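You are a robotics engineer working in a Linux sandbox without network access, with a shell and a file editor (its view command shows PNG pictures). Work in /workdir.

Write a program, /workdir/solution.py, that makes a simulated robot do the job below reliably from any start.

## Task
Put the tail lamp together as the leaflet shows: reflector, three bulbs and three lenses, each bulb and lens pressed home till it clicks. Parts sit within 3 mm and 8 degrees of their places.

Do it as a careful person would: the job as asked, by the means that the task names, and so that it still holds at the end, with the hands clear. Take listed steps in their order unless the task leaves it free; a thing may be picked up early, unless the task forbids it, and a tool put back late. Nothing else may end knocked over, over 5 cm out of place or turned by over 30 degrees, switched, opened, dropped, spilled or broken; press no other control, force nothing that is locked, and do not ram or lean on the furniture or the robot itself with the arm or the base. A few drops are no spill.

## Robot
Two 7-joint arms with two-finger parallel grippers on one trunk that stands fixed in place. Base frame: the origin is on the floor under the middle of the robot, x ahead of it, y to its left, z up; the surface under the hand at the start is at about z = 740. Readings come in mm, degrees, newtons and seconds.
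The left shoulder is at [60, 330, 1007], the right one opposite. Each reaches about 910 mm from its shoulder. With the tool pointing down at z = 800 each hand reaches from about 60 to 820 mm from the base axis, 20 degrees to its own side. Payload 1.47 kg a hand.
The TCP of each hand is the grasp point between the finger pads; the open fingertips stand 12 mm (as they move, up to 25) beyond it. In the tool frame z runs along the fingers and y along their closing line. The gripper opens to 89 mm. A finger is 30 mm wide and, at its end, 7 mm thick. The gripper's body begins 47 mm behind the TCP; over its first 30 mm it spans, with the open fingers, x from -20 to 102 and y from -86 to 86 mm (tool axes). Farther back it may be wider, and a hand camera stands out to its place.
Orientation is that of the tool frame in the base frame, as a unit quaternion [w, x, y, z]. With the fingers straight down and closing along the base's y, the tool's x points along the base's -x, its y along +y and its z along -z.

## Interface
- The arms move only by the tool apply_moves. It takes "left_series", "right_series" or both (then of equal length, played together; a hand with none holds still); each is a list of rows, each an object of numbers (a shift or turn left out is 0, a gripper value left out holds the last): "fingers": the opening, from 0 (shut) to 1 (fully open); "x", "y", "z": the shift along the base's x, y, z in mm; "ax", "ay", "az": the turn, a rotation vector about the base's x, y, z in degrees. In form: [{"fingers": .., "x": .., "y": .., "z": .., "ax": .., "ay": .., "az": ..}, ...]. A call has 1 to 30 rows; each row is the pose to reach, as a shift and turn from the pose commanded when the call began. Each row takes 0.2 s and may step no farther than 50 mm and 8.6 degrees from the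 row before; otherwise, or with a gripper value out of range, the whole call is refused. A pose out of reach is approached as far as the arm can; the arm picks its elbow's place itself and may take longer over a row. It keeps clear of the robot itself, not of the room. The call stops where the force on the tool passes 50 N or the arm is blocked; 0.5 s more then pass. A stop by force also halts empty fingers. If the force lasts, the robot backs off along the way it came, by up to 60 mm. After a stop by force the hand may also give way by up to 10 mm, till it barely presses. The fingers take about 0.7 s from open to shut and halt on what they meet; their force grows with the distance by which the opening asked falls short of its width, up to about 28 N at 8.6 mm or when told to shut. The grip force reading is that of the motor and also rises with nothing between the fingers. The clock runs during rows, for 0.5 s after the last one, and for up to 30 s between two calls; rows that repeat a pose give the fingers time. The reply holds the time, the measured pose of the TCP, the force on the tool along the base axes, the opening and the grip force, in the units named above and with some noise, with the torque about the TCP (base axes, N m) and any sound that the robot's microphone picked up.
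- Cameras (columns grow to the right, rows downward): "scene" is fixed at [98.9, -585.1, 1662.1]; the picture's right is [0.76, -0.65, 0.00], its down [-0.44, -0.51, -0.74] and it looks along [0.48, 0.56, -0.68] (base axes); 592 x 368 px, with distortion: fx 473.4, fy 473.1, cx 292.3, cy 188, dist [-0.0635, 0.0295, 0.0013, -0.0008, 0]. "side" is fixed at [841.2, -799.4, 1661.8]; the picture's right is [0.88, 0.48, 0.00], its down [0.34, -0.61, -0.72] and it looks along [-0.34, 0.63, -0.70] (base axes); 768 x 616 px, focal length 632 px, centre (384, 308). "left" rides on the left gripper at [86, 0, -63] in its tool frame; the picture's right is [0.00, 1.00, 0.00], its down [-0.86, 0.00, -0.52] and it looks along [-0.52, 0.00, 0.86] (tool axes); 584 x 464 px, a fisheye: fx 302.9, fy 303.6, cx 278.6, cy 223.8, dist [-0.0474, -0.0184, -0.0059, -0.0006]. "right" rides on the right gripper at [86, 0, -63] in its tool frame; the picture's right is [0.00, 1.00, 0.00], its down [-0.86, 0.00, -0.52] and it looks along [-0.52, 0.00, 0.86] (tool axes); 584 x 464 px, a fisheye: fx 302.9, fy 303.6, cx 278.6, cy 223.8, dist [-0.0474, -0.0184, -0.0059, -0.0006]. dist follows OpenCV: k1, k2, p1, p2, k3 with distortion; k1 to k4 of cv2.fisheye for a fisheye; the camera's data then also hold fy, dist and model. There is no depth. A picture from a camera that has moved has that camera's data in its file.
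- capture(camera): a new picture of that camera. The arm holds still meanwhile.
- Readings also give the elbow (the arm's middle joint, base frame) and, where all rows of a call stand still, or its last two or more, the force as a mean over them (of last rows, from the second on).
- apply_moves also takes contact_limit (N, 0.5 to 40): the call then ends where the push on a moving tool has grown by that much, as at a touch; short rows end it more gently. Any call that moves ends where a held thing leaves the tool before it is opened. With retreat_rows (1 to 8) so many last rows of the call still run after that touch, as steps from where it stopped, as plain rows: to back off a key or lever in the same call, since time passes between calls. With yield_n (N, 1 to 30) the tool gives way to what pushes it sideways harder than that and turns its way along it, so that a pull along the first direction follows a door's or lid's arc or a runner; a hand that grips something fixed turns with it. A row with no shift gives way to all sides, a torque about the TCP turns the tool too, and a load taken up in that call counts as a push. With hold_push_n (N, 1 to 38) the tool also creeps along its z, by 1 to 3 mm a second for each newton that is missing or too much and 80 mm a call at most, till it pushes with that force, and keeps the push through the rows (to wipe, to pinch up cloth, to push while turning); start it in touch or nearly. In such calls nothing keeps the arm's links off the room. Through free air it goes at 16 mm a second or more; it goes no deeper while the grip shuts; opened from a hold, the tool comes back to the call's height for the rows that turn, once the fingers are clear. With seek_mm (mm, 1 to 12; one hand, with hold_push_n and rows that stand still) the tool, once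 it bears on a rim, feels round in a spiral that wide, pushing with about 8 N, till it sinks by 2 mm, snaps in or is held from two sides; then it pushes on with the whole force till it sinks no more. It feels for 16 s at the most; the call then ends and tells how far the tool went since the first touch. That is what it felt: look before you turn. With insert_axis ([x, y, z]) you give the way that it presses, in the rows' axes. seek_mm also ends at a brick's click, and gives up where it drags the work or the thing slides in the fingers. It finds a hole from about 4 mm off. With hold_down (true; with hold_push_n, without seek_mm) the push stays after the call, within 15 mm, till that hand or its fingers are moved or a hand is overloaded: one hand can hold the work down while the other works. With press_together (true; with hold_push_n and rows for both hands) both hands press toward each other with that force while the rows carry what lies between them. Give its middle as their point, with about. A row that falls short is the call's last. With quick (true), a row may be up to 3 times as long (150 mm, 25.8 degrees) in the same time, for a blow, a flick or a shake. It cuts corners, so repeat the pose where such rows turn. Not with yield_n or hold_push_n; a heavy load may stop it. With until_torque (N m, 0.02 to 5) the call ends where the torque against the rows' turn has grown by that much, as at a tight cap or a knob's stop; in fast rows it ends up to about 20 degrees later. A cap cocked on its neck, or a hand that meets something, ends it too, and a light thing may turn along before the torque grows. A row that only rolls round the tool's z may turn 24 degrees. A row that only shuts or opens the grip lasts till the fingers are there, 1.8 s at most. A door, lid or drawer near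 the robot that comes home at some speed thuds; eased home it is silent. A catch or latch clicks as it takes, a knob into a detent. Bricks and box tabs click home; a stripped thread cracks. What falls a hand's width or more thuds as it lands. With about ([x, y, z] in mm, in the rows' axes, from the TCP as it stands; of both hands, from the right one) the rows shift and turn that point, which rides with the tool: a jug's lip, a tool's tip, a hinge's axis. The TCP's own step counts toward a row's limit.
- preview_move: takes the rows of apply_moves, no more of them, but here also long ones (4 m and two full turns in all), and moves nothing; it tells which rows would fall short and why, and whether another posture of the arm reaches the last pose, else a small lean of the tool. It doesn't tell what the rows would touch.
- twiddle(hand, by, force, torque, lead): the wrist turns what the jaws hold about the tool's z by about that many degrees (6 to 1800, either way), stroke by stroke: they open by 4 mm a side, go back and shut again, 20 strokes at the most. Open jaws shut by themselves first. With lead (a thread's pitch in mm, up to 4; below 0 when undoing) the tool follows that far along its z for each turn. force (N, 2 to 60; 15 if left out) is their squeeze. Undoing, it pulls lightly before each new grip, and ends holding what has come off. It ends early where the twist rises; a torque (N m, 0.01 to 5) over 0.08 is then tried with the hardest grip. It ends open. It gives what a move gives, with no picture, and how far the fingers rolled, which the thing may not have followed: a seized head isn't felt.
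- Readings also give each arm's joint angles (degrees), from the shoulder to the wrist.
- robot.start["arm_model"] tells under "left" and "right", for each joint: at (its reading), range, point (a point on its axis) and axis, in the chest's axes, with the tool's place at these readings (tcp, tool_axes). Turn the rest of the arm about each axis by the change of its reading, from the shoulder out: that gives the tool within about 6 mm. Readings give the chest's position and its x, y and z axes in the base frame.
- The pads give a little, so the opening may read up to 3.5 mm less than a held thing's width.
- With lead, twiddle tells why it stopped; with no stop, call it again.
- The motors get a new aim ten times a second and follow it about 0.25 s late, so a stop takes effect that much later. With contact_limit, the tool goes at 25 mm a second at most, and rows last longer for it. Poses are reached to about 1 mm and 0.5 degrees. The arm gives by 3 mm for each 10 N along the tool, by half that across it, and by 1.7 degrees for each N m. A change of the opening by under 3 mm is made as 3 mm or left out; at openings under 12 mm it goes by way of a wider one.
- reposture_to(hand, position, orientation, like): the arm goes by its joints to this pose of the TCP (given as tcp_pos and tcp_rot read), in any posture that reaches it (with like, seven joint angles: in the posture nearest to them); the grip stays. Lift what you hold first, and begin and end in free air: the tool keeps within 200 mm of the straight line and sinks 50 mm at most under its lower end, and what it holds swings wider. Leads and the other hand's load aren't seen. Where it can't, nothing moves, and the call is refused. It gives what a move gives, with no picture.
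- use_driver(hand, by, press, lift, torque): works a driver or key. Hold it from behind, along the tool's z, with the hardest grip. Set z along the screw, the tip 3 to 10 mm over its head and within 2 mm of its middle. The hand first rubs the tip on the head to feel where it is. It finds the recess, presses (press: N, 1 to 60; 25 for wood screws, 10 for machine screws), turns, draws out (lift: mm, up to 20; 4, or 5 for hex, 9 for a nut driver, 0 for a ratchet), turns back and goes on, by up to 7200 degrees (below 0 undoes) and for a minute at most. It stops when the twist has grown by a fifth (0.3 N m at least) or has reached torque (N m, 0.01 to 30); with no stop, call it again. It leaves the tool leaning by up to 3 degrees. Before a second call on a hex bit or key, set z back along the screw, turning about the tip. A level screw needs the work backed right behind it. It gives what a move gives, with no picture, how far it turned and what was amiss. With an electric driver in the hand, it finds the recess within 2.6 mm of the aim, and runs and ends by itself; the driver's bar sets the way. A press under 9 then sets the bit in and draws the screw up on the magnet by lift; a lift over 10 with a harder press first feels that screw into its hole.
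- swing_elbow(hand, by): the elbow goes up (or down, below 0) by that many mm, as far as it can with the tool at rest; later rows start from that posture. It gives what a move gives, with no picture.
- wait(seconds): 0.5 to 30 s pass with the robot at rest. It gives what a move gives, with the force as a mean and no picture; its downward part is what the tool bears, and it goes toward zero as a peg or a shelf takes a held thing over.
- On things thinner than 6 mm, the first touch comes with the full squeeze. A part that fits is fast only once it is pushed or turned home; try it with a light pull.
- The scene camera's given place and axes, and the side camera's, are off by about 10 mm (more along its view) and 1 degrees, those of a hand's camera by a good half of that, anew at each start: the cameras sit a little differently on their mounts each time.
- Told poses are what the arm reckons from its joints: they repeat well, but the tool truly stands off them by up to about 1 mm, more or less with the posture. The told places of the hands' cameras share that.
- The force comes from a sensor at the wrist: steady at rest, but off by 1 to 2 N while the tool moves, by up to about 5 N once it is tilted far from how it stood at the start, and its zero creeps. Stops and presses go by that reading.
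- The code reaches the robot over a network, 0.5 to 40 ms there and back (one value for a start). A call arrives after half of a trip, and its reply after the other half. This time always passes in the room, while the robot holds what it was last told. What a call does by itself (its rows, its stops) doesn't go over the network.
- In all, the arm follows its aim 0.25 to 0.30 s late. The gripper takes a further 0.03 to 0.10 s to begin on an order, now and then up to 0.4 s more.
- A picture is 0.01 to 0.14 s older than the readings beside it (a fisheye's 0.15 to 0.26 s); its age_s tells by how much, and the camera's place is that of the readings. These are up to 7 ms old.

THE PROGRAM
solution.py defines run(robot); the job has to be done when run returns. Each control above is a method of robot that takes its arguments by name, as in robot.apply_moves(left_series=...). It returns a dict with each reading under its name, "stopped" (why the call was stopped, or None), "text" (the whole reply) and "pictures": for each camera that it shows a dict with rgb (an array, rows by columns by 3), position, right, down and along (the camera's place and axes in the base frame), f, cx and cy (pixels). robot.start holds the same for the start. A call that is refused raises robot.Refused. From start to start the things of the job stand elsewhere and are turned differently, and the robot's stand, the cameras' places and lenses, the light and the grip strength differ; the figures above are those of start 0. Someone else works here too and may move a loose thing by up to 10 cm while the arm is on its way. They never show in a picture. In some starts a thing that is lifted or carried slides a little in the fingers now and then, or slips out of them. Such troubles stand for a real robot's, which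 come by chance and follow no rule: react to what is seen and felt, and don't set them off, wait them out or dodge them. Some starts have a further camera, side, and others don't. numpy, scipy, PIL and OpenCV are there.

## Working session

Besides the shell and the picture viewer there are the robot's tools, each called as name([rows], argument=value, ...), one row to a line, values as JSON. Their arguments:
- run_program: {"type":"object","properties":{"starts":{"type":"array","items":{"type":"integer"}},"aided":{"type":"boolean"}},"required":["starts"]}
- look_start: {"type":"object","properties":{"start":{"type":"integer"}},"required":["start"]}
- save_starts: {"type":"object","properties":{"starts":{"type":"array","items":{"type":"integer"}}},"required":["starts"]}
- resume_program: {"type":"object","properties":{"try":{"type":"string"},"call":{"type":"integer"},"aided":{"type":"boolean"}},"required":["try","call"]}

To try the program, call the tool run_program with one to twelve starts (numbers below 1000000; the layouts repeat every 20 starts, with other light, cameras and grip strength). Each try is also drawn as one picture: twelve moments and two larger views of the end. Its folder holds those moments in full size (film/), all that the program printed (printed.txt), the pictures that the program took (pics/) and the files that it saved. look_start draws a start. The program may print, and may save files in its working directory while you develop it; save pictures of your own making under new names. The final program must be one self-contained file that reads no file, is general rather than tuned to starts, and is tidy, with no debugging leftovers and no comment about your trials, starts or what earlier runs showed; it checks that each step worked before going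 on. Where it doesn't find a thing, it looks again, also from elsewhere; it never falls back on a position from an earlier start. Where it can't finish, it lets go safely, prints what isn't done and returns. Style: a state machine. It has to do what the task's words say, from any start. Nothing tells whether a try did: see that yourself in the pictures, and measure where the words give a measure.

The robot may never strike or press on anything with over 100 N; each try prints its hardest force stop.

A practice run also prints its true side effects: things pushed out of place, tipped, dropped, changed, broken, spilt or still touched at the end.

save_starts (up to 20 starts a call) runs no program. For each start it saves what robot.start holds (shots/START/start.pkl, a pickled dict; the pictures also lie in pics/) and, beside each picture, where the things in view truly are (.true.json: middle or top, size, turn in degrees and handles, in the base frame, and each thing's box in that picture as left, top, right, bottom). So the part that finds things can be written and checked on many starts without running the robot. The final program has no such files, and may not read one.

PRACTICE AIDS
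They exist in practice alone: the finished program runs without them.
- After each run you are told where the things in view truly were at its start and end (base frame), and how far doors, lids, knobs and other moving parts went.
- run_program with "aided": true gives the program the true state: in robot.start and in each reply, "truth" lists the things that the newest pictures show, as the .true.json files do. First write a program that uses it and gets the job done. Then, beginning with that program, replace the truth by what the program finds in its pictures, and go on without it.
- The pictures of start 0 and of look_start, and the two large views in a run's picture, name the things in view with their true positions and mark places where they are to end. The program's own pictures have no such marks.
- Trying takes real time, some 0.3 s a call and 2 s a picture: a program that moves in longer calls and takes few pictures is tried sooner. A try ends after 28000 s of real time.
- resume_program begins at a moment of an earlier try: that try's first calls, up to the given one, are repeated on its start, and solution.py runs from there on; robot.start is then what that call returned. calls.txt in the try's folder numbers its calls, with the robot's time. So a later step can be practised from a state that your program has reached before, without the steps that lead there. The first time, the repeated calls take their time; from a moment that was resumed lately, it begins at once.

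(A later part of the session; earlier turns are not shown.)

View /workdir/pics/v1.png

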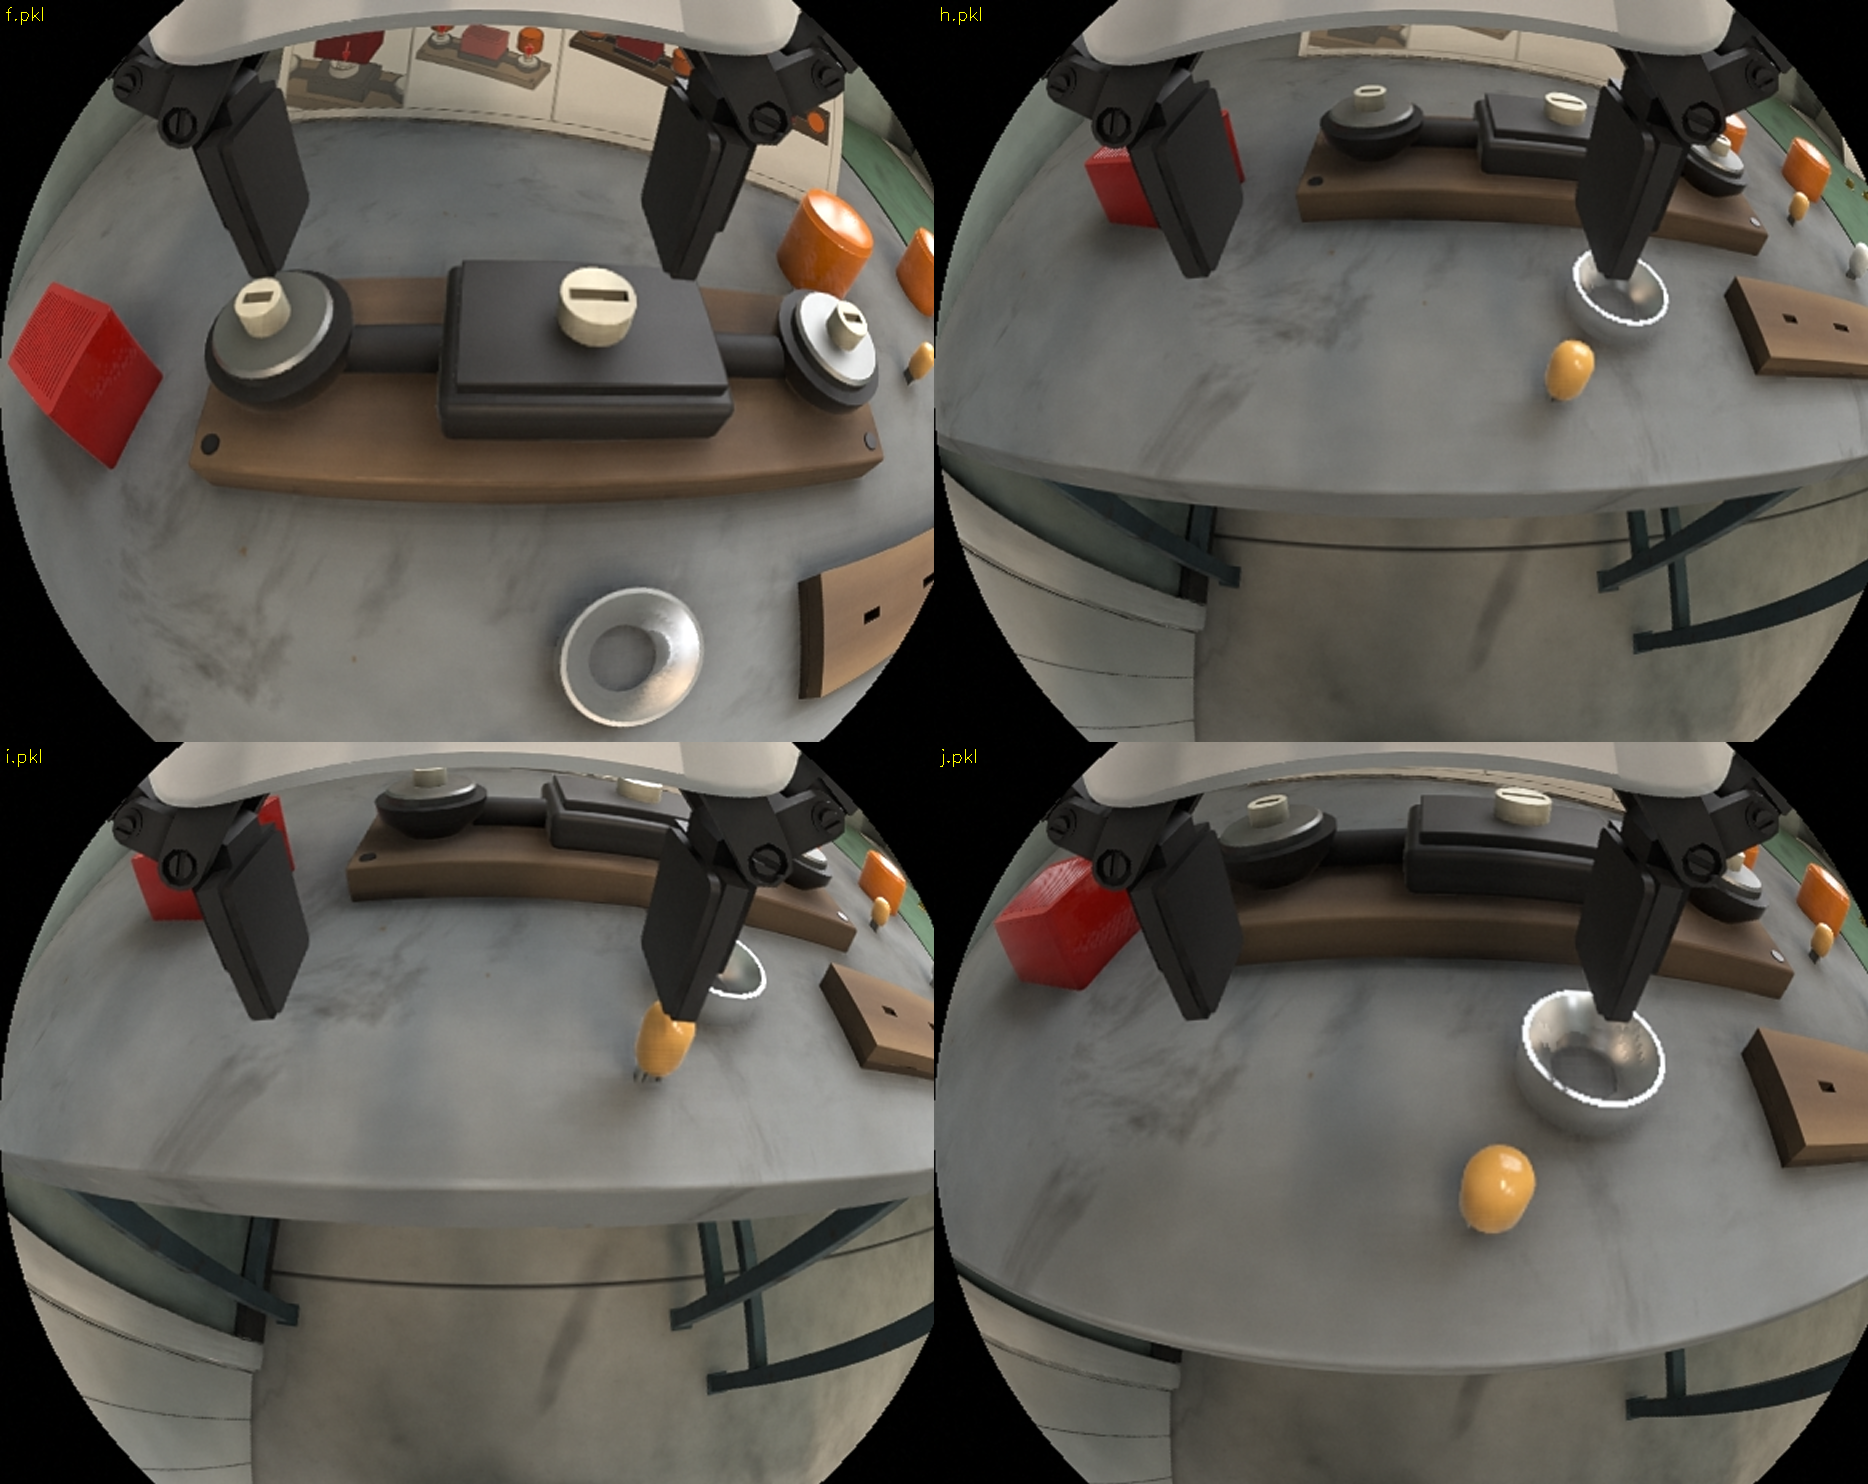

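```bash
cd /workdir && cat > dev/t1.py <<'E'
import pickle,numpy as np
for s in range(20):
    d=pickle.load(open(f'shots/{s}/start.pkl','rb'))
    p=d['pictures']['left'];q=d['pictures']['right']
    print(s,d['left_joint angles'],d['right_joint angles'],p['f'],p['cx'],p['cy'],p['dist'],q['f'],p['rgb'].shape, np.round(p['position']-d['left_tcp_pos'],1), np.round(q['position']-d['right_tcp_pos'],1))
for s in (0,4):
  d=pickle.load(open(f'shots/{s}/start.pkl','rb'))
  for h in('left','right'):
    m=d['arm_model'][h];P=np.array(m['point']);A=np.array(m['axis'])
    print(h,[round(np.linalg.norm(P[i+1]-P[i]),1) for i in range(6)],np.linalg.norm(m['tcp']-P[6]),m['range'])
E
python3 dev/t1.py; grep -n "text\|short\|reach" runs/002_start0/printed.txt | cut -c1-200 | head; cat runs/002_start0/pics/013_left.json
```

```text
0 [82.8, -19.8, -49.3, 116.1, -15.2, 77.7, -141.5] [-40.8, -14.6, -2.2, 109.5, -0.6, 85.1, 137.1] 302.9 278.6 223.8 [-0.0474 -0.0184 -0.0059 -0.0006] 302.9 (464, 584, 3) [-86.3   0.   64.4] [-84.7   0.7  62.9]
1 [36.6, -22.3, -14.7, 116.0, -5.6, 85.7, -156.7] [-8.9, 8.4, -30.3, 96.8, 4.3, 76.0, 140.1] 302.9 278.6 223.8 [-0.0474 -0.0184 -0.0059 -0.0006] 302.9 (464, 584, 3) [-86.2   0.4  63.6] [-86.2  -1.4  63.1]
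2 [47.5, -25.5, -38.4, 126.2, -16.0, 74.9, -163.9] [-45.9, -15.8, 12.9, 119.4, 3.6, 76.0, 145.6] 302.9 278.6 223.8 [-0.0474 -0.0184 -0.0059 -0.0006] 302.9 (464, 584, 3) [-86.2   0.3  63.5] [-85.2  -1.3  63.1]
3 [-58.7, -22.4, 24.3, 117.5, 9.0, 83.1, 143.0] [42.3, 3.3, 6.0, 91.9, -0.3, 84.7, -131.7] 302.9 278.6 223.8 [-0.0474 -0.0184 -0.0059 -0.0006] 302.9 (464, 584, 3) [-88.   -0.3  62.5] [-87.7  -1.   63. ]
4 [39.1, -15.8, -14.6, 123.5, -4.2, 71.9, -153.7] [93.7, -35.2, -63.4, 121.0, -31.7, 78.5, -137.7] 302.9 278.6 223.8 [-0.0474 -0.0184 -0.0059 -0.0006] 302.9 (464, 584, 3) [-86.2   0.   63.8] [-85.2  -1.2  62.6]
5 [39.2, -14.6, -14.2, 124.3, -3.8, 69.8, -153.4] [-12.2, 8.3, -29.8, 97.7, 4.3, 75.1, 137.1] 302.9 278.6 223.8 [-0.0474 -0.0184 -0.0059 -0.0006] 302.9 (464, 584, 3) [-86.2   0.   63.5] [-87.3  -0.8  63.1]
6 [38.5, -19.6, -15.4, 122.7, -5.3, 76.3, -154.9] [54.7, -10.5, -25.5, 117.0, -4.6, 72.7, -149.0] 302.9 278.6 223.8 [-0.0474 -0.0184 -0.0059 -0.0006] 302.9 (464, 584, 3) [-86.2   0.6  63.9] [-86.1  -1.7  63.2]
7 [24.9, -14.2, -13.8, 123.6, -3.6, 70.2, -167.2] [44.5, -14.1, -6.2, 109.6, -1.5, 84.3, -141.3] 302.9 278.6 223.8 [-0.0474 -0.0184 -0.0059 -0.0006] 302.9 (464, 584, 3) [-86.3  -0.2  64.1] [-86.9  -1.4  62.8]
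8 [69.5, -25.7, -28.5, 116.7, -12.0, 86.3, -135.8] [40.5, -7.1, -11.2, 116.7, -1.5, 70.3, -150.1] 302.9 278.6 223.8 [-0.0474 -0.0184 -0.0059 -0.0006] 302.9 (464, 584, 3) [-86.2   0.1  63.6] [-86.4  -1.2  63.1]
9 [-44.9, -27.2, 34.8, 130.7, 15.9, 72.8, 162.0] [2.1, 7.0, 29.2, 96.0, -3.6, 77.9, -148.2] 302.9 278.6 223.8 [-0.0474 -0.0184 -0.0059 -0.0006] 302.9 (464, 584, 3) [-86.2   0.1  64.2] [-85.1   1.   62.9]
10 [53.3, -26.5, -27.9, 119.0, -12.1, 84.8, -150.9] [-26.9, 7.5, -15.3, 94.9, 2.0, 77.9, 137.6] 302.9 278.6 223.8 [-0.0474 -0.0184 -0.0059 -0.0006] 302.9 (464, 584, 3) [-86.3  -0.1  63.6] [-86.3   1.2  62.9]
11 [50.4, -27.3, -26.7, 124.0, -12.1, 80.9, -151.8] [16.4, 2.7, 14.1, 100.7, -0.7, 76.6, -149.4] 302.9 278.6 223.8 [-0.0474 -0.0184 -0.0059 -0.0006] 302.9 (464, 584, 3) [-85.9  -0.1  63.8] [-87.4  -0.1  62.9]
12 [40.3, -32.5, -21.4, 128.5, -11.5, 82.3, -156.5] [12.2, 11.2, -49.3, 100.9, 8.9, 71.9, 140.7] 302.9 278.6 223.8 [-0.0474 -0.0184 -0.0059 -0.0006] 302.9 (464, 584, 3) [-85.9   0.2  63.4] [-87.1  -1.2  63.1]
13 [-38.0, -22.5, 2.5, 115.9, 1.0, 86.6, 144.3] [31.0, 9.4, 10.1, 90.7, -1.7, 80.1, -138.9] 302.9 278.6 223.8 [-0.0474 -0.0184 -0.0059 -0.0006] 302.9 (464, 584, 3) [-86.5   0.   63.7] [-84.8  -0.3  63. ]
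14 [38.8, -17.4, -14.4, 117.3, -4.4, 79.6, -154.2] [-37.7, 7.6, -3.4, 101.2, 0.5, 71.1, 138.8] 302.9 278.6 223.8 [-0.0474 -0.0184 -0.0059 -0.0006] 302.9 (464, 584, 3) [-86.1   0.1  63.9] [-85.3   1.1  62.8]
15 [37.3, -14.8, -25.9, 125.1, -6.9, 68.5, -165.3] [79.9, -31.6, -45.0, 115.9, -21.8, 87.8, -139.6] 302.9 278.6 223.8 [-0.0474 -0.0184 -0.0059 -0.0006] 302.9 (464, 584, 3) [-86.2   0.4  63.8] [-84.8   0.4  63. ]
16 [37.4, -21.3, -15.1, 119.2, -5.5, 81.6, -155.8] [83.3, -18.0, -49.9, 115.9, -14.1, 76.4, -141.7] 302.9 278.6 223.8 [-0.0474 -0.0184 -0.0059 -0.0006] 302.9 (464, 584, 3) [-85.9  -0.1  63.8] [-87.6   0.2  62.9]
17 [-57.9, -35.4, 46.3, 129.0, 25.3, 78.3, 157.1] [59.1, -1.0, -25.7, 104.7, -0.4, 76.2, -146.4] 302.9 278.6 223.8 [-0.0474 -0.0184 -0.0059 -0.0006] 302.9 (464, 584, 3) [-86.1   0.2  63.6] [-85.4  -0.5  63.1]
18 [-56.3, -23.9, 47.4, 120.6, 17.8, 76.8, 164.4] [-53.1, -15.7, 15.1, 113.3, 4.1, 82.0, 140.9] 302.9 278.6 223.8 [-0.0474 -0.0184 -0.0059 -0.0006] 302.9 (464, 584, 3) [-86.2   0.2  63.8] [-85.7  -1.4  62.9]
19 [38.6, -17.9, -15.3, 125.7, -4.9, 71.7, -154.4] [-53.3, 41.3, 83.4, 91.9, -41.2, 84.2, -147.0] 302.9 278.6 223.8 [-0.0474 -0.0184 -0.0059 -0.0006] 302.9 (464, 584, 3) [-86.1   0.   63.8] [-87.5  -0.2  63. ]
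left [np.float64(0.0), np.float64(293.0), np.float64(52.5), np.float64(351.2), np.float64(0.0), np.float64(123.2)] 149.80056742215632 [[-175.0, 175.0], [-116.0, 118.0], [-175.0, 175.0], [-3.0, 181.0], [-175.0, 175.0], [-95.0, 178.0], [-175.0, 175.0]]
right [np.float64(0.0), np.float64(293.0), np.float64(52.5), np.float64(351.2), np.float64(0.0), np.float64(123.2)] 149.8 [[-175.0, 175.0], [-116.0, 118.0], [-175.0, 175.0], [-3.0, 181.0], [-175.0, 175.0], [-95.0, 178.0], [-175.0, 175.0]]
left [np.float64(0.0), np.float64(293.0), np.float64(52.5), np.float64(351.1), np.float64(0.0), np.float64(123.3)] 149.8000333778334 [[-175.0, 175.0], [-116.0, 118.0], [-175.0, 175.0], [-3.0, 181.0], [-175.0, 175.0], [-95.0, 178.0], [-175.0, 175.0]]
right [np.float64(0.0), np.float64(293.0), np.float64(52.5), np.float64(351.1), np.float64(0.0), np.float64(123.2)] 149.80013351128898 [[-175.0, 175.0], [-116.0, 118.0], [-175.0, 175.0], [-3.0, 181.0], [-175.0, 175.0], [-95.0, 178.0], [-175.0, 175.0]]
23:dict_keys(['stopped', 'text', 'clock', 'left_tcp_pos', 'left_tcp_rot', 'left_force', 'left_moment', 'left_width', 'left_grip_force', 'left_joint angles', 'left_elbow', 'right_tcp_pos', 'right_tcp_r
25:dict_keys(['stopped', 'text', 'taken', 'truth', 'pictures'])
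{"position": [602.0, 83.9, 893.1], "right": [-0.0011, 1.0, 0.0015], "down": [0.8538, 0.0002, 0.5206], "along": [0.5206, 0.002, -0.8538], "f": 302.9, "cx": 278.6, "cy": 223.8, "fy": 303.6, "dist": [-0.0474, -0.0184, -0.0059, -0.0006], "model": "fisheye", "age_s": 0.194}
```

```bash
cd /workdir && cat > dev/base.py <<'E'
import numpy as np, cv2, pickle
from scipy.spatial.transform import Rotation as Rot

DOWN = Rot.from_quat([0, 1, 0, 0])
def rot_of(q): return Rot.from_quat([q[1], q[2], q[3], q[0]])
def ori(yaw=0, pitch=0):
    return Rot.from_euler('z', yaw, degrees=True) * Rot.from_euler('y', -pitch, degrees=True) * DOWN
def wrap(a, p=360): return (a + p / 2) % p - p / 2

class Arm:
    def __init__(s, robot, hand):
        s.r, s.h = robot, hand
        s.last = robot.start
        s.sh = np.array([60, 330 if hand == 'left' else -330, 1007.])
        s.sync()
        M = s.R.as_matrix()
        yaw = np.degrees(np.arctan2(-M[0, 1], M[1, 1]))
        j7 = s.last[hand + '_joint angles'][6]
        rel = 180 + (j7 if hand == 'left' else -j7)
        guess = rel + s.az(s.p)
        s.yaw = guess + wrap(yaw - guess)
        s.pitch = np.degrees(np.arctan2(-M[2, 0], -M[2, 2]))
    def az(s, p): return np.degrees(np.arctan2(p[1] - s.sh[1], p[0] - s.sh[0]))
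    def sync(s):
        s.p = np.array(s.last[s.h + '_tcp_pos'], float); s.R = rot_of(s.last[s.h + '_tcp_rot'])
    def rep(s, tag=''):
        l, h = s.last, s.h
        print(tag, h, 't', l['clock'], l[h + '_tcp_pos'], 'rot err', np.round((rot_of(l[h + '_tcp_rot']) * ori(s.yaw, s.pitch).inv()).as_rotvec(degrees=True), 1), 'F', l[h + '_force'], 'M', l[h + '_moment'], 'w', l[h + '_width'], l[h + '_grip_force'], 'j', l[h + '_joint angles'], l['stopped'],
              {k: v for k, v in l.items() if not k.startswith(('left', 'right', 'chest')) and k not in ('text', 'clock', 'stopped', 'truth', 'pictures')})
    def go(s, p, yaw=None, pitch=None, fingers=None, step=40, hold=1, **kw):
        yaw = s.yaw if yaw is None else yaw
        pitch = s.pitch if pitch is None else pitch
        p = np.array(p, float); d = p - s.p
        n = int(max(1, np.ceil(np.linalg.norm(d) / step), np.ceil(np.hypot(yaw - s.yaw, pitch - s.pitch) / 7.5)))
        if n > 22:
            s.go(s.p + d / 2, (yaw + s.yaw) / 2, (pitch + s.pitch) / 2, fingers, step, 0, **kw)
            return s.go(p, yaw, pitch, fingers, step, hold, **kw)
        rows = []
        for i in list(range(1, n + 1)) + [n] * hold:
            a = i / n
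            rv = (ori(s.yaw + a * (yaw - s.yaw), s.pitch + a * (pitch - s.pitch)) * s.R.inv()).as_rotvec(degrees=True)
            row = dict(zip(('x', 'y', 'z', 'ax', 'ay', 'az'), map(float, np.r_[d * a, rv])))
            if fingers is not None: row['fingers'] = fingers
            rows.append(row)
        s.last = s.r.apply_moves(**{s.h + '_series': rows}, **kw)
        s.p, s.R, s.yaw, s.pitch = p, ori(yaw, pitch), yaw, pitch
        s.rep('go %s %.0f %.0f' % (np.round(p, 1), yaw, pitch))
        if s.last['stopped'] or np.linalg.norm(s.last[s.h + '_tcp_pos'] - p) > 4:
            print('   !!', [l for l in s.last['text'].split('\n') if not l.startswith(('left_', 'right_', 'chest', 'clock'))])
            s.sync()
        return s.last
    def grip(s, mm, n=1):
        s.last = s.r.apply_moves(**{s.h + '_series': [{'fingers': mm / 89}] * n}); s.rep('grip %.1f' % mm)
    def snap(s, name, cam=None):
        r = s.r.capture(camera=cam or s.h)
        r['last'] = {k: v for k, v in s.last.items() if k != 'pictures'}
        pickle.dump(r, open(name + '.pkl', 'wb'))
        return r
    def look(s, name, tgt, yaw, pitch, dist):
        R = ori(yaw, pitch)
        s.go(np.array(tgt) - R.apply(np.array([86, 0, -63]) + dist * np.array([-.52, 0, .855])), yaw, pitch, hold=2)
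        s.snap(name)
E
cat > dev/ex1.py <<'E'
def run(robot):
    L = Arm(robot, 'left'); R = Arm(robot, 'right')
    print(L.yaw, R.yaw)
    c = [690, 60, 795]
    L.go([560, 100, 950], 0, 0)
    L.look('a0', c, 0, 0, 260)
    L.look('a1', c, 0, 15, 180)
    L.look('a2', c, 0, -15, 180)
    L.look('a3', c, 30, 0, 180)
    L.look('a4', c, 60, 0, 180)
    L.look('a5', c, 90, 0, 180)
    L.look('a6', c, 120, -10, 180)
    L.look('a7', c, 150, -20, 180)
    L.look('a8', c, 180, -30, 180)
    L.look('a9', c, 220, -10, 180)
    L.look('a10', c, 260, 0, 180)
    L.look('a11', c, 300, 0, 180)
    L.look('a12', c, 300, 25, 200)
    L.look('a13', [690, 155, 795], 300, 0, 150)
    L.look('a14', [690, 155, 795], 270, 20, 160)
    L.go([500, 200, 900], 270, 0)
    L.go([500, 200, 900], 10, 0)
    L.go([500, 71, 800], 10, 0); L.snap('b0')
    L.go([480, 71, 785], 0, 30); L.snap('b1')
    L.go([520, 71, 785], 0, 30); L.snap('b2')
    L.go([620, 60, 850], 0, 30); L.snap('b3')
    L.go([620, 155, 830], 5, 40); L.snap('b4')
    L.go([400, 300, 1000], 30, 0)
    R.go([500, -300, 1000], 90, 0)
    R.go([560, -200, 950], 60, 0)
    R.look('r0', c, 60, 0, 260)
    R.look('r1', [690, -35, 795], 50, 0, 180)
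    R.look('r2', [690, -35, 795], 50, 20, 180)
    R.look('r3', [690, -35, 795], 100, 0, 180)
    R.look('r4', [690, -35, 795], 200, -20, 180)
    R.go([600, -214, 900], 30, 0)
    R.go([640, -220, 800], 30, 0); R.snap('s0')
    R.go([620, -230, 800], 30, 20); R.snap('s1')
    R.go([640, -240, 800], 60, 20); R.snap('s2')
    R.go([656, -250, 800], 90, 20); R.snap('s3')
    R.go([656, -250, 900], 90, 0)
E
cat dev/base.py dev/ex1.py > solution.py
```

```text
(no output)
```

run_program(starts=[0], aided=true)

```text
start 0: the program crashed; ended at 7 s after 10 calls; force stops 0; side effects: none; picture: runs/003_start0/film.png
truly, at the start (base frame, mm): reflector bowl middle [594.0, 38.0, 748.0], turned -175.0 degrees; stop lamp bulb middle [656.0, -214.0, 758.0], turned 91.0 degrees; tail lamp lens middle [686.0, 278.0, 765.0], turned 72.0 degrees; indicator bulb middle [548.0, 71.0, 755.0], turned 94.0 degrees; indicator bulb middle [701.0, -158.0, 755.0], turned 4.0 degrees; indicator lens middle [771.0, -104.0, 765.0], turned 17.0 degrees; indicator lens middle [780.0, -236.0, 765.0], turned 130.0 degrees; bulb holder middle [585.0, -120.0, 748.0], turned -90.0 degrees
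truly, at the end (base frame, mm): reflector bowl middle [594.0, 38.0, 748.0], turned -175.0 degrees; stop lamp bulb middle [656.0, -214.0, 758.0], turned 91.0 degrees; tail lamp lens middle [686.0, 278.0, 765.0], turned 72.0 degrees; indicator bulb middle [548.0, 71.0, 755.0], turned 94.0 degrees; indicator bulb middle [701.0, -158.0, 755.0], turned 4.0 degrees; indicator lens middle [771.0, -104.0, 765.0], turned 17.0 degrees; indicator lens middle [780.0, -236.0, 765.0], turned 130.0 degrees; bulb holder middle [585.0, -120.0, 748.0], turned -90.0 degrees; lamp leaflet middle [976.0, 22.0, 873.0], turned -103.0 degrees
-0.11459140623778907 1.4210854715202004e-14
go [560. 100. 950.] 0 0 left t 1.8 [560.4, 100.5, 950.2] rot err [ 0.1  0.2 -0.1] F [-0.3, 0.3, 0.4] M [-0.05, -0.04, 0.0] w 88.8 0.1 j [70.2, 25.2, -54.4, 98.3, 21.9, 68.1, -170.1] None {}
go [640.8  60.  954.3] 0 0 left t 3.4 [640.7, 60.3, 954.1] rot err [0.  0.2 0. ] F [0.1, -0.1, 0.2] M [0.0, 0.03, 0.0] w 88.8 0.1 j [52.8, 43.9, -46.8, 67.7, 30.9, 80.5, -170.4] None {}
go [659.1  60.  880.8] 0 15 left t 4.8 [658.4, 60.6, 881.7] rot err [ 0.1 -0.1  0. ] F [0.1, -0.1, 0.2] M [0.01, 0.02, 0.0] w 88.8 0.0 j [61.2, 40.5, -45.1, 91.3, 28.8, 46.8, -170.7] None {}
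go [706.2  60.  884.8] 0 -15 left t 6.1 [691.3, 60.5, 883.6] rot err [ 0.1 -9.3  0.1] F [0.2, 0.2, -0.1] M [-0.04, 0.02, 0.01] w 88.8 0.0 j [31.3, 66.0, -32.9, 31.2, 31.2, 92.7, -165.0] None {}
   !! ['left hand out of reach, approached as far as the arm can: row 3 (row 3: the arm is stretched; short by 3.0 mm and 2.0 degrees)', "left joints allow a turn about the tool's z of: [10.0, -340.0]"]
go [683.4  56.2 885.9] 30 0 left t 7.0 [689.8, 61.4, 883.0] rot err [ -1.9   6.5 -28.9] F [0.1, 0.5, -0.1] M [-0.07, 0.02, 0.01] w 88.8 0.1 j [27.7, 70.5, -31.5, 21.2, 31.6, 97.4, -162.1] None {}
   !! ['left hand out of reach, approached as far as the arm can: row 1 (row 1: the arm is stretched; short by 2.0 mm and 7.0 degrees)', "left joints allow a turn about the tool's z of: [10.0, -340.0]"]
Traceback (most recent call last):
  File "solution.py", line 72, in run
    L.look('a4', c, 60, 0, 180)
    ~~~~~~^^^^^^^^^^^^^^^^^^^^^
  File "solution.py", line 61, in look
    s.go(np.array(tgt) - R.apply(np.array([86, 0, -63]) + dist * np.array([-.52, 0, .855])), yaw, pitch, hold=2)
    ~~~~^^^^^^^^^^^^^^^^^^^^^^^^^^^^^^^^^^^^^^^^^^^^^^^^^^^^^^^^^^^^^^^^^^^^^^^^^^^^^^^^^^^^^^^^^^^^^^^^^^^^^^^^
  File "solution.py", line 45, in go
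    s.last = s.r.apply_moves(**{s.h + '_series': rows}, **kw)
             ~~~~~~~~~~~~~~~^^^^^^^^^^^^^^^^^^^^^^^^^^^^^^^^^
Refused: row 1 steps farther than a row can; nothing moved
```

```bash
cd /workdir; d=$(ls -d runs/* | tail -1); echo $d; cut -c1-260 $d/printed.txt | sed 's/M \[[^]]*\]//; s/w 88.8 0.1//'
```

```text
runs/003_start0
-0.11459140623778907 1.4210854715202004e-14
go [560. 100. 950.] 0 0 left t 1.8 [560.4, 100.5, 950.2] rot err [ 0.1  0.2 -0.1] F [-0.3, 0.3, 0.4]   j [70.2, 25.2, -54.4, 98.3, 21.9, 68.1, -170.1] None {}
go [640.8  60.  954.3] 0 0 left t 3.4 [640.7, 60.3, 954.1] rot err [0.  0.2 0. ] F [0.1, -0.1, 0.2]   j [52.8, 43.9, -46.8, 67.7, 30.9, 80.5, -170.4] None {}
go [659.1  60.  880.8] 0 15 left t 4.8 [658.4, 60.6, 881.7] rot err [ 0.1 -0.1  0. ] F [0.1, -0.1, 0.2]  w 88.8 0.0 j [61.2, 40.5, -45.1, 91.3, 28.8, 46.8, -170.7] None {}
go [706.2  60.  884.8] 0 -15 left t 6.1 [691.3, 60.5, 883.6] rot err [ 0.1 -9.3  0.1] F [0.2, 0.2, -0.1]  w 88.8 0.0 j [31.3, 66.0, -32.9, 31.2, 31.2, 92.7, -165.0] None {}
   !! ['left hand out of reach, approached as far as the arm can: row 3 (row 3: the arm is stretched; short by 3.0 mm and 2.0 degrees)', "left joints allow a turn about the tool's z of: [10.0, -340.0]"]
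go [683.4  56.2 885.9] 30 0 left t 7.0 [689.8, 61.4, 883.0] rot err [ -1.9   6.5 -28.9] F [0.1, 0.5, -0.1]   j [27.7, 70.5, -31.5, 21.2, 31.6, 97.4, -162.1] None {}
   !! ['left hand out of reach, approached as far as the arm can: row 1 (row 1: the arm is stretched; short by 2.0 mm and 7.0 degrees)', "left joints allow a turn about the tool's z of: [10.0, -340.0]"]
Traceback (most recent call last):
  File "solution.py", line 72, in run
    L.look('a4', c, 60, 0, 180)
    ~~~~~~^^^^^^^^^^^^^^^^^^^^^
  File "solution.py", line 61, in look
    s.go(np.array(tgt) - R.apply(np.array([86, 0, -63]) + dist * np.array([-.52, 0, .855])), yaw, pitch, hold=2)
    ~~~~^^^^^^^^^^^^^^^^^^^^^^^^^^^^^^^^^^^^^^^^^^^^^^^^^^^^^^^^^^^^^^^^^^^^^^^^^^^^^^^^^^^^^^^^^^^^^^^^^^^^^^^^
  File "solution.py", line 45, in go
    s.last = s.r.apply_moves(**{s.h + '_series': rows}, **kw)
             ~~~~~~~~~~~~~~~^^^^^^^^^^^^^^^^^^^^^^^^^^^^^^^^^
Refused: row 1 steps farther than a row can; nothing moved
```

```bash
cd /workdir && python3 - <<'E'
s=open('dev/base.py').read()
s=s.replace("""            s.sync()
        return s.last
""","""            s.sync()
            M = s.R.as_matrix()
            s.yaw += wrap(np.degrees(np.arctan2(-M[0, 1], M[1, 1])) - s.yaw)
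            s.pitch = np.degrees(np.arctan2(-M[2, 0], -M[2, 2]))
        return s.last
    def stretch(s, p, yaw, pitch):
        z = ori(yaw, pitch).apply([0, 0, 1])
        v = np.array(p) - 247 * z - s.sh
        u = v - z * (v @ z)
        return np.linalg.norm(v - 76 * u / np.linalg.norm(u))
    def canon(s, p, yaw, pitch):
        az = s.az(p); sg = 1 if s.h == 'right' else -1
        like = [sg * az, 0, 0, 110, 0, 75, sg * (180 - (yaw - az))]
        q = ori(yaw, pitch).as_quat()
        s.last = s.r.reposture_to(hand=s.h, position=[float(v) for v in p], orientation=[float(v) for v in (q[3], q[0], q[1], q[2])], like=[float(v) for v in like])
        s.p, s.R, s.yaw, s.pitch = np.array(p, float), ori(yaw, pitch), yaw, pitch
        s.rep('canon %s' % np.round(like))
""")
s=s.replace("""        s.go(np.array(tgt) - R.apply(np.array([86, 0, -63]) + dist * np.array([-.52, 0, .855])), yaw, pitch, hold=2)
""","""        p = np.array(tgt) - R.apply(np.array([86, 0, -63]) + dist * np.array([-.52, 0, .855]))
        while s.stretch(p, yaw, pitch) > 632:
            v = p - s.sh; v[2] = 0; p = p - 3 * v / np.linalg.norm(v)
        s.go(p, yaw, pitch, hold=2)
""")
open('dev/base.py','w').write(s)
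s=open('dev/ex1.py').read()
s=s.replace("    L.go([560, 100, 950], 0, 0)\n","    L.canon([450, 200, 1000], 10, 0)\n    L.go([560, 100, 950], 0, 0)\n")
s=s.replace("R.go([500, -300, 1000], 90, 0)","R.canon([450, -400, 1050], 60, 0)")
open('dev/ex1.py','w').write(s)
E
cat dev/base.py dev/ex1.py > solution.py
```

```text
(no output)
```

run_program(starts=[0], aided=true)

```text
start 0: the program ran to its end; ended at 83 s after 69 calls; force stops 0; side effects: none; picture: runs/004_start0/film.png
truly, at the start (base frame, mm): reflector bowl middle [594.0, 38.0, 748.0], turned -175.0 degrees; stop lamp bulb middle [656.0, -214.0, 758.0], turned 91.0 degrees; tail lamp lens middle [686.0, 278.0, 765.0], turned 72.0 degrees; indicator bulb middle [548.0, 71.0, 755.0], turned 94.0 degrees; indicator bulb middle [701.0, -158.0, 755.0], turned 4.0 degrees; indicator lens middle [771.0, -104.0, 765.0], turned 17.0 degrees; indicator lens middle [780.0, -236.0, 765.0], turned 130.0 degrees; bulb holder middle [585.0, -120.0, 748.0], turned -90.0 degrees
truly, at the end (base frame, mm): reflector bowl middle [594.0, 38.0, 748.0], turned -175.0 degrees; stop lamp bulb middle [656.0, -214.0, 758.0], turned 91.0 degrees; tail lamp lens middle [686.0, 278.0, 765.0], turned 72.0 degrees; indicator bulb middle [548.0, 71.0, 755.0], turned 94.0 degrees; indicator bulb middle [701.0, -158.0, 755.0], turned 4.0 degrees; indicator lens middle [771.0, -104.0, 765.0], turned 17.0 degrees; indicator lens middle [780.0, -236.0, 765.0], turned 130.0 degrees; bulb holder middle [585.0, -120.0, 748.0], turned -90.0 degrees; bright drive sprocket middle [720.0, -515.0, 757.0], turned -90.0 degrees; sprocket board middle [720.0, -515.0, 747.0], turned -90.0 degrees; flange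 nut middle [865.0, -435.0, 746.0], turned -90.0 degrees; flange nut middle [865.0, -493.0, 746.0], turned -90.0 degrees; flange nut middle [865.0, -551.0, 746.0], turned -90.0 degrees; lamp leaflet middle [976.0, 22.0, 873.0], turned -103.0 degrees; door middle [51.0, 572.0, 999.0], turned to 0.0 degrees (shut 0.0, open 100.0)
truly, parts that move: door turns from 0 (shut) to 100 (open) degrees: 0 at the start, 0 to 0 on the way, 0 at the end
 950.] 60 0 right t 57.0 [559.9, -200.3, 949.5] rot err [0. 0. 0.] F [-0.2, -0.4, -0.2] M [0.05, -0.02, 0.01] w 88.8 0.1 j [0.7, 10.1, 14.8, 107.9, -3.0, 62.4, 136.7] None {}
go [647.2   6.9 954.3] 60 0 right t 59.9 [647.0, 6.5, 954.1] rot err [0. 0. 0.] F [-0.3, -0.4, 0.1] M [0.05, -0.05, 0.0] w 88.8 0.0 j [22.8, 48.2, 14.9, 49.4, -11.2, 83.5, 154.2] None {}
go [685.1 -40.8 885.9] 50 0 right t 61.5 [685.1, -40.8, 885.8] rot err [-0.3  0.   0.2] F [-0.2, -0.4, 0.1] M [0.05, -0.03, 0.0] w 88.8 0.0 j [19.0, 52.2, 11.8, 53.4, -9.7, 75.4, 158.7] None {}
go [665.4 -64.3 877.8] 50 20 right t 63.1 [665.2, -64.6, 877.6] rot err [-0.3  0.   0.2] F [-0.4, -0.4, -0.1] M [0.04, -0.06, 0.0] w 88.8 0.1 j [4.3, 32.2, 20.5, 96.5, -1.9, 35.6, 151.3] None {}
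go [691.3 -42.5 885.9] 100 0 right t 65.8 [691.6, -42.9, 885.8] rot err [ 0.1  0.1 -0.3] F [0.0, -0.3, -0.1] M [0.03, -0.01, 0.0] w 88.8 0.1 j [14.9, 55.0, 20.7, 49.9, -17.1, 77.5, 111.3] None {}
go [667.5 -43.2 883. ] 200 -20 right t 69.6 [667.2, -43.2, 883.5] rot err [-0.  -0.3 -0.3] F [0.2, -0.3, 0.0] M [0.04, 0.02, 0.01] w 88.8 0.0 j [-6.2, 37.6, 39.2, 94.1, -38.7, 39.7, 29.7] None {}
go [ 633.7 -128.6  891.5] 115 -10 right t 72.6 [633.9, -128.1, 891.9] rot err [0.  0.1 0. ] F [-0.1, -0.4, 0.1] M [0.05, 0.0, 0.0] w 88.8 0.1 j [4.9, 32.2, 22.9, 88.1, -24.6, 64.0, 101.0] None {}
go [ 600. -214.  900.] 30 0 right t 75.7 [600.0, -214.2, 899.9] rot err [0.1 0.  0. ] F [-0.1, -0.1, -0.1] M [0.02, -0.02, 0.0] w 88.8 0.1 j [3.4, 19.5, 9.8, 103.4, -3.8, 57.4, 164.7] None {}
go [ 640. -220.  800.] 30 0 right t 77.1 [639.8, -220.2, 799.6] rot err [0.1 0.  0. ] F [0.0, -0.2, 0.1] M [0.03, 0.0, 0.0] w 88.8 0.1 j [2.4, 34.8, 9.7, 97.8, -7.3, 48.1, 165.3] None {}
go [ 620. -230.  800.] 30 20 right t 78.5 [620.0, -230.4, 799.8] rot err [ 0.1 -0.3  0.1] F [-0.3, -0.4, 0.3] M [0.04, -0.02, 0.0] w 88.8 0.1 j [-8.5, 24.9, 17.5, 123.3, 2.6, 14.3, 153.7] None {}
go [ 640. -240.  800.] 60 20 right t 80.3 [640.5, -239.7, 800.9] rot err [ 0.1  0.1 -0. ] F [-0.2, -0.3, 0.2] M [0.03, -0.03, 0.0] w 88.8 0.2 j [-24.9, 33.3, 32.0, 111.8, 0.4, 28.5, 120.8] None {}
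go [ 656. -250.  800.] 90 20 right t 81.9 [656.2, -250.8, 799.9] rot err [-0.1 -0.1 -0.1] F [0.1, -0.2, 0.5] M [0.01, 0.0, 0.0] w 88.8 0.0 j [-29.5, 43.5, 37.9, 96.5, -7.1, 46.8, 94.8] None {}
go [ 656. -250.  900.] 90 0 right t 83.4 [656.2, -250.2, 900.8] rot err [-0.1 -0.2 -0.2] F [-0.3, -0.7, 0.3] M [0.1, -0.04, 0.0] w 88.8 0.0 j [-16.1, 31.9, 30.4, 89.0, -17.5, 63.7, 108.4] None {}
```

```bash
cd /workdir; d=$(ls -d runs/* | tail -1); echo $d; cut -c1-260 $d/printed.txt | sed 's/M \[[^]]*\]//; s/w 88.8 0.1//'
```

```text
runs/004_start0
-0.11459140623778907 1.4210854715202004e-14
canon [  18.    0.    0.  110.    0.   75. -152.] left t 1.9 [450.0, 200.6, 1000.2] rot err [-0.   0.1  0.1] F [-0.1, 0.2, 0.1]   j [23.8, -12.4, -5.1, 124.5, -1.1, 67.9, -150.6] None {}
go [560. 100. 950.] 0 0 left t 3.6 [560.5, 99.8, 949.8] rot err [-0.1  0.2  0.2] F [0.0, 0.0, 0.3]   j [26.4, 16.3, -2.0, 99.0, 0.8, 64.9, -155.7] None {}
go [640.8  60.  954.3] 0 0 left t 5.2 [640.5, 60.5, 954.2] rot err [-0.1  0.2  0.2] F [0.1, 0.0, 0.4]  w 88.8 0.0 j [25.5, 35.7, -1.0, 69.1, 0.8, 75.3, -155.3] None {}
go [659.1  60.  880.8] 0 15 left t 6.6 [658.6, 59.6, 881.4] rot err [ 0.  -0.1  0. ] F [0.0, -0.1, 0.4]  w 88.8 0.0 j [28.9, 31.5, -3.6, 92.4, -6.9, 42.7, -149.4] None {}
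go [642.5  86.6 884.8] 0 -15 left t 8.4 [642.6, 86.7, 885.0] rot err [-0.1 -0.2  0.1] F [0.2, 0.4, -0.2]   j [19.4, 52.6, 2.4, 50.3, 3.5, 90.8, -159.2] None {}
go [683.4  56.2 885.9] 30 0 left t 10.4 [683.0, 56.0, 885.8] rot err [0.1 0.  0. ] F [0.1, 0.1, 0.3]   j [27.4, 49.0, -6.7, 58.5, 5.2, 72.9, -128.6] None {}
go [686.2  53.4 885.9] 60 0 left t 12.2 [686.0, 52.9, 886.2] rot err [ 0.   0.  -0.1] F [0.1, -0.3, 0.0]   j [29.5, 50.5, -10.8, 56.2, 8.6, 74.0, -99.9] None {}
go [690.   52.4 885.9] 90 0 left t 14.1 [690.1, 52.5, 885.4] rot err [ 0.   0.2 -0.2] F [0.0, 0.1, 0.1]   j [31.1, 52.3, -14.7, 53.6, 12.0, 75.4, -71.3] None {}
go [685.8  67.2 885.8] 120 -10 left t 16.1 [685.4, 67.3, 886.0] rot err [-0.1 -0.1  0. ] F [-0.1, -0.1, 0.0]   j [34.4, 41.2, -19.7, 75.8, 22.7, 58.6, -50.7] None {}
go [669.3  72.  883. ] 150 -20 left t 18.1 [669.3, 72.4, 883.0] rot err [-0.1 -0.3 -0. ] F [0.0, -0.2, 0.2]  w 88.8 0.0 j [44.6, 31.8, -25.8, 97.8, 26.6, 35.3, -24.8] None {}
go [651.1  60.  877.5] 180 -30 left t 20.1 [651.4, 60.2, 877.6] rot err [-0.1 -0.  -0.1] F [-0.2, -0.4, 0.3]  w 88.8 0.2 j [68.7, 35.3, -45.4, 108.4, 23.1, 20.4, 14.6] None {}
go [683.6  54.7 885.8] 220 -10 left t 22.3 [683.2, 54.8, 885.6] rot err [-0.   0.2 -0.2] F [-0.3, -0.1, 0.4]   j [53.4, 53.1, -46.6, 66.9, 29.0, 68.1, 51.9] None {}
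go [691.3  67.5 885.9] 260 0 left t 24.5 [691.2, 67.1, 886.1] rot err [-0.1  0.2 -0.1] F [-0.2, -0.1, 0.2]  w 88.8 0.0 j [44.0, 57.7, -45.6, 54.7, 38.0, 80.2, 87.6] None {}
go [686.2  66.6 885.9] 300 0 left t 26.7 [686.6, 66.4, 885.7] rot err [-0.3  0.  -0.1] F [-0.1, -0.2, 0.2]  w 88.8 0.0 j [47.8, 58.7, -52.2, 57.4, 43.4, 80.7, 125.3] None {}
go [659.  113.7 885.3] 300 25 left t 28.5 [659.2, 113.8, 885.1] rot err [-0.   0.1  0. ] F [0.1, -0.2, -0.2]   j [57.2, 37.6, -51.9, 99.2, 62.6, 53.3, 97.6] None {}
go [694.  148.1 860.2] 300 0 left t 30.3 [693.6, 148.0, 860.3] rot err [-0.   0.2  0.1] F [-0.2, -0.1, 0.1]   j [46.5, 56.5, -53.6, 68.8, 44.1, 75.0, 115.6] None {}
go [690.  177.6 865.3] 270 20 left t 32.3 [690.7, 177.7, 865.9] rot err [-0.1 -0.   0.3] F [0.0, 0.2, -0.4]  w 88.8 0.0 j [35.5, 46.5, -42.2, 78.9, 52.9, 71.5, 72.3] None {}
go [500. 200. 900.] 270 0 left t 34.2 [499.9, 199.5, 899.9] rot err [-0.  -0.2  0. ] F [0.2, 0.0, 0.3]   j [93.3, 12.6, -79.3, 125.2, 15.5, 53.4, 94.9] None {}
go [500. 200. 900.] 140 0 left t 38.4 [500.6, 200.1, 900.3] rot err [-0.1 -0.1 -0.1] F [0.1, 0.2, -0.1]  w 88.8 0.0 j [72.6, 4.7, -57.0, 125.5, 5.1, 52.0, -27.6] None {}
go [500. 200. 900.] 10 0 left t 42.8 [499.5, 199.5, 899.5] rot err [ 0.1 -0.1 -0.1] F [-0.1, -0.2, -0.1]  w 88.8 0.0 j [66.4, 3.9, -50.4, 125.7, 3.7, 51.8, -156.3] None {}
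go [500.  71. 800.] 10 0 left t 44.5 [499.9, 71.1, 800.0] rot err [ 0.1 -0.1  0.1] F [-0.2, 0.2, -0.3]  w 88.8 0.0 j [66.1, 26.6, -37.2, 118.0, 23.4, 42.7, -155.7] None {}
go [480.  71. 785.] 0 30 left t 46.5 [479.8, 70.8, 784.6] rot err [ 0.3 -0.   0.2] F [-0.2, -0.4, 0.6]   j [91.1, 28.5, -50.3, 143.0, 13.2, -2.8, -144.8] None {}
go [520.  71. 785.] 0 30 left t 47.5 [520.1, 70.9, 785.1] rot err [ 0.3 -0.   0.2] F [-0.4, -0.1, 0.5]   j [79.9, 30.1, -43.9, 136.4, 10.6, -1.4, -146.4] None {}
go [620.  60. 850.] 0 30 left t 48.9 [620.2, 60.2, 850.3] rot err [0.2 0.1 0.2] F [0.0, -0.4, 0.6]  w 88.8 0.0 j [66.9, 31.4, -40.1, 116.2, 10.6, 13.9, -154.1] None {}
go [620. 155. 830.] 5 40 left t 50.3 [619.8, 155.0, 830.1] rot err [ 0.   0.2 -0.1] F [-0.5, -0.3, 0.4]  w 88.8 0.0 j [65.6, 32.0, -44.3, 131.1, 8.5, -8.5, -151.3] None {}
go [ 400.  300. 1000.] 30 0 left t 52.7 [400.0, 299.8, 1000.1] rot err [ 0.1 -0.2  0. ] F [-0.2, 0.0, -0.3]  w 88.8 0.0 j [139.7, 34.5, -142.9, 135.9, 20.9, 73.6, -164.4] None {}
canon [-10.   0.   0. 110.   0.  75. 110.] right t 54.8 [449.4, -401.6, 1050.5] rot err [0. 0. 0.] F [-0.4, -0.5, 0.0]   j [-11.2, -16.2, 0.6, 119.8, 0.1, 76.3, 109.5] None {}
go [ 560. -200.  950.] 60 0 right t 57.0 [559.9, -200.3, 949.5] rot err [0. 0. 0.] F [-0.2, -0.4, -0.2]   j [0.7, 10.1, 14.8, 107.9, -3.0, 62.4, 136.7] None {}
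go [647.2   6.9 954.3] 60 0 right t 59.9 [647.0, 6.5, 954.1] rot err [0. 0. 0.] F [-0.3, -0.4, 0.1]  w 88.8 0.0 j [22.8, 48.2, 14.9, 49.4, -11.2, 83.5, 154.2] None {}
go [685.1 -40.8 885.9] 50 0 right t 61.5 [685.1, -40.8, 885.8] rot err [-0.3  0.   0.2] F [-0.2, -0.4, 0.1]  w 88.8 0.0 j [19.0, 52.2, 11.8, 53.4, -9.7, 75.4, 158.7] None {}
go [665.4 -64.3 877.8] 50 20 right t 63.1 [665.2, -64.6, 877.6] rot err [-0.3  0.   0.2] F [-0.4, -0.4, -0.1]   j [4.3, 32.2, 20.5, 96.5, -1.9, 35.6, 151.3] None {}
go [691.3 -42.5 885.9] 100 0 right t 65.8 [691.6, -42.9, 885.8] rot err [ 0.1  0.1 -0.3] F [0.0, -0.3, -0.1]   j [14.9, 55.0, 20.7, 49.9, -17.1, 77.5, 111.3] None {}
go [667.5 -43.2 883. ] 200 -20 right t 69.6 [667.2, -43.2, 883.5] rot err [-0.  -0.3 -0.3] F [0.2, -0.3, 0.0]  w 88.8 0.0 j [-6.2, 37.6, 39.2, 94.1, -38.7, 39.7, 29.7] None {}
go [ 633.7 -128.6  891.5] 115 -10 right t 72.6 [633.9, -128.1, 891.9] rot err [0.  0.1 0. ] F [-0.1, -0.4, 0.1]   j [4.9, 32.2, 22.9, 88.1, -24.6, 64.0, 101.0] None {}
go [ 600. -214.  900.] 30 0 right t 75.7 [600.0, -214.2, 899.9] rot err [0.1 0.  0. ] F [-0.1, -0.1, -0.1]   j [3.4, 19.5, 9.8, 103.4, -3.8, 57.4, 164.7] None {}
go [ 640. -220.  800.] 30 0 right t 77.1 [639.8, -220.2, 799.6] rot err [0.1 0.  0. ] F [0.0, -0.2, 0.1]   j [2.4, 34.8, 9.7, 97.8, -7.3, 48.1, 165.3] None {}
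go [ 620. -230.  800.] 30 20 right t 78.5 [620.0, -230.4, 799.8] rot err [ 0.1 -0.3  0.1] F [-0.3, -0.4, 0.3]   j [-8.5, 24.9, 17.5, 123.3, 2.6, 14.3, 153.7] None {}
go [ 640. -240.  800.] 60 20 right t 80.3 [640.5, -239.7, 800.9] rot err [ 0.1  0.1 -0. ] F [-0.2, -0.3, 0.2]  w 88.8 0.2 j [-24.9, 33.3, 32.0, 111.8, 0.4, 28.5, 120.8] None {}
go [ 656. -250.  800.] 90 20 right t 81.9 [656.2, -250.8, 799.9] rot err [-0.1 -0.1 -0.1] F [0.1, -0.2, 0.5]  w 88.8 0.0 j [-29.5, 43.5, 37.9, 96.5, -7.1, 46.8, 94.8] None {}
go [ 656. -250.  900.] 90 0 right t 83.4 [656.2, -250.2, 900.8] rot err [-0.1 -0.2 -0.2] F [-0.3, -0.7, 0.3]  w 88.8 0.0 j [-16.1, 31.9, 30.4, 89.0, -17.5, 63.7, 108.4] None {}
```

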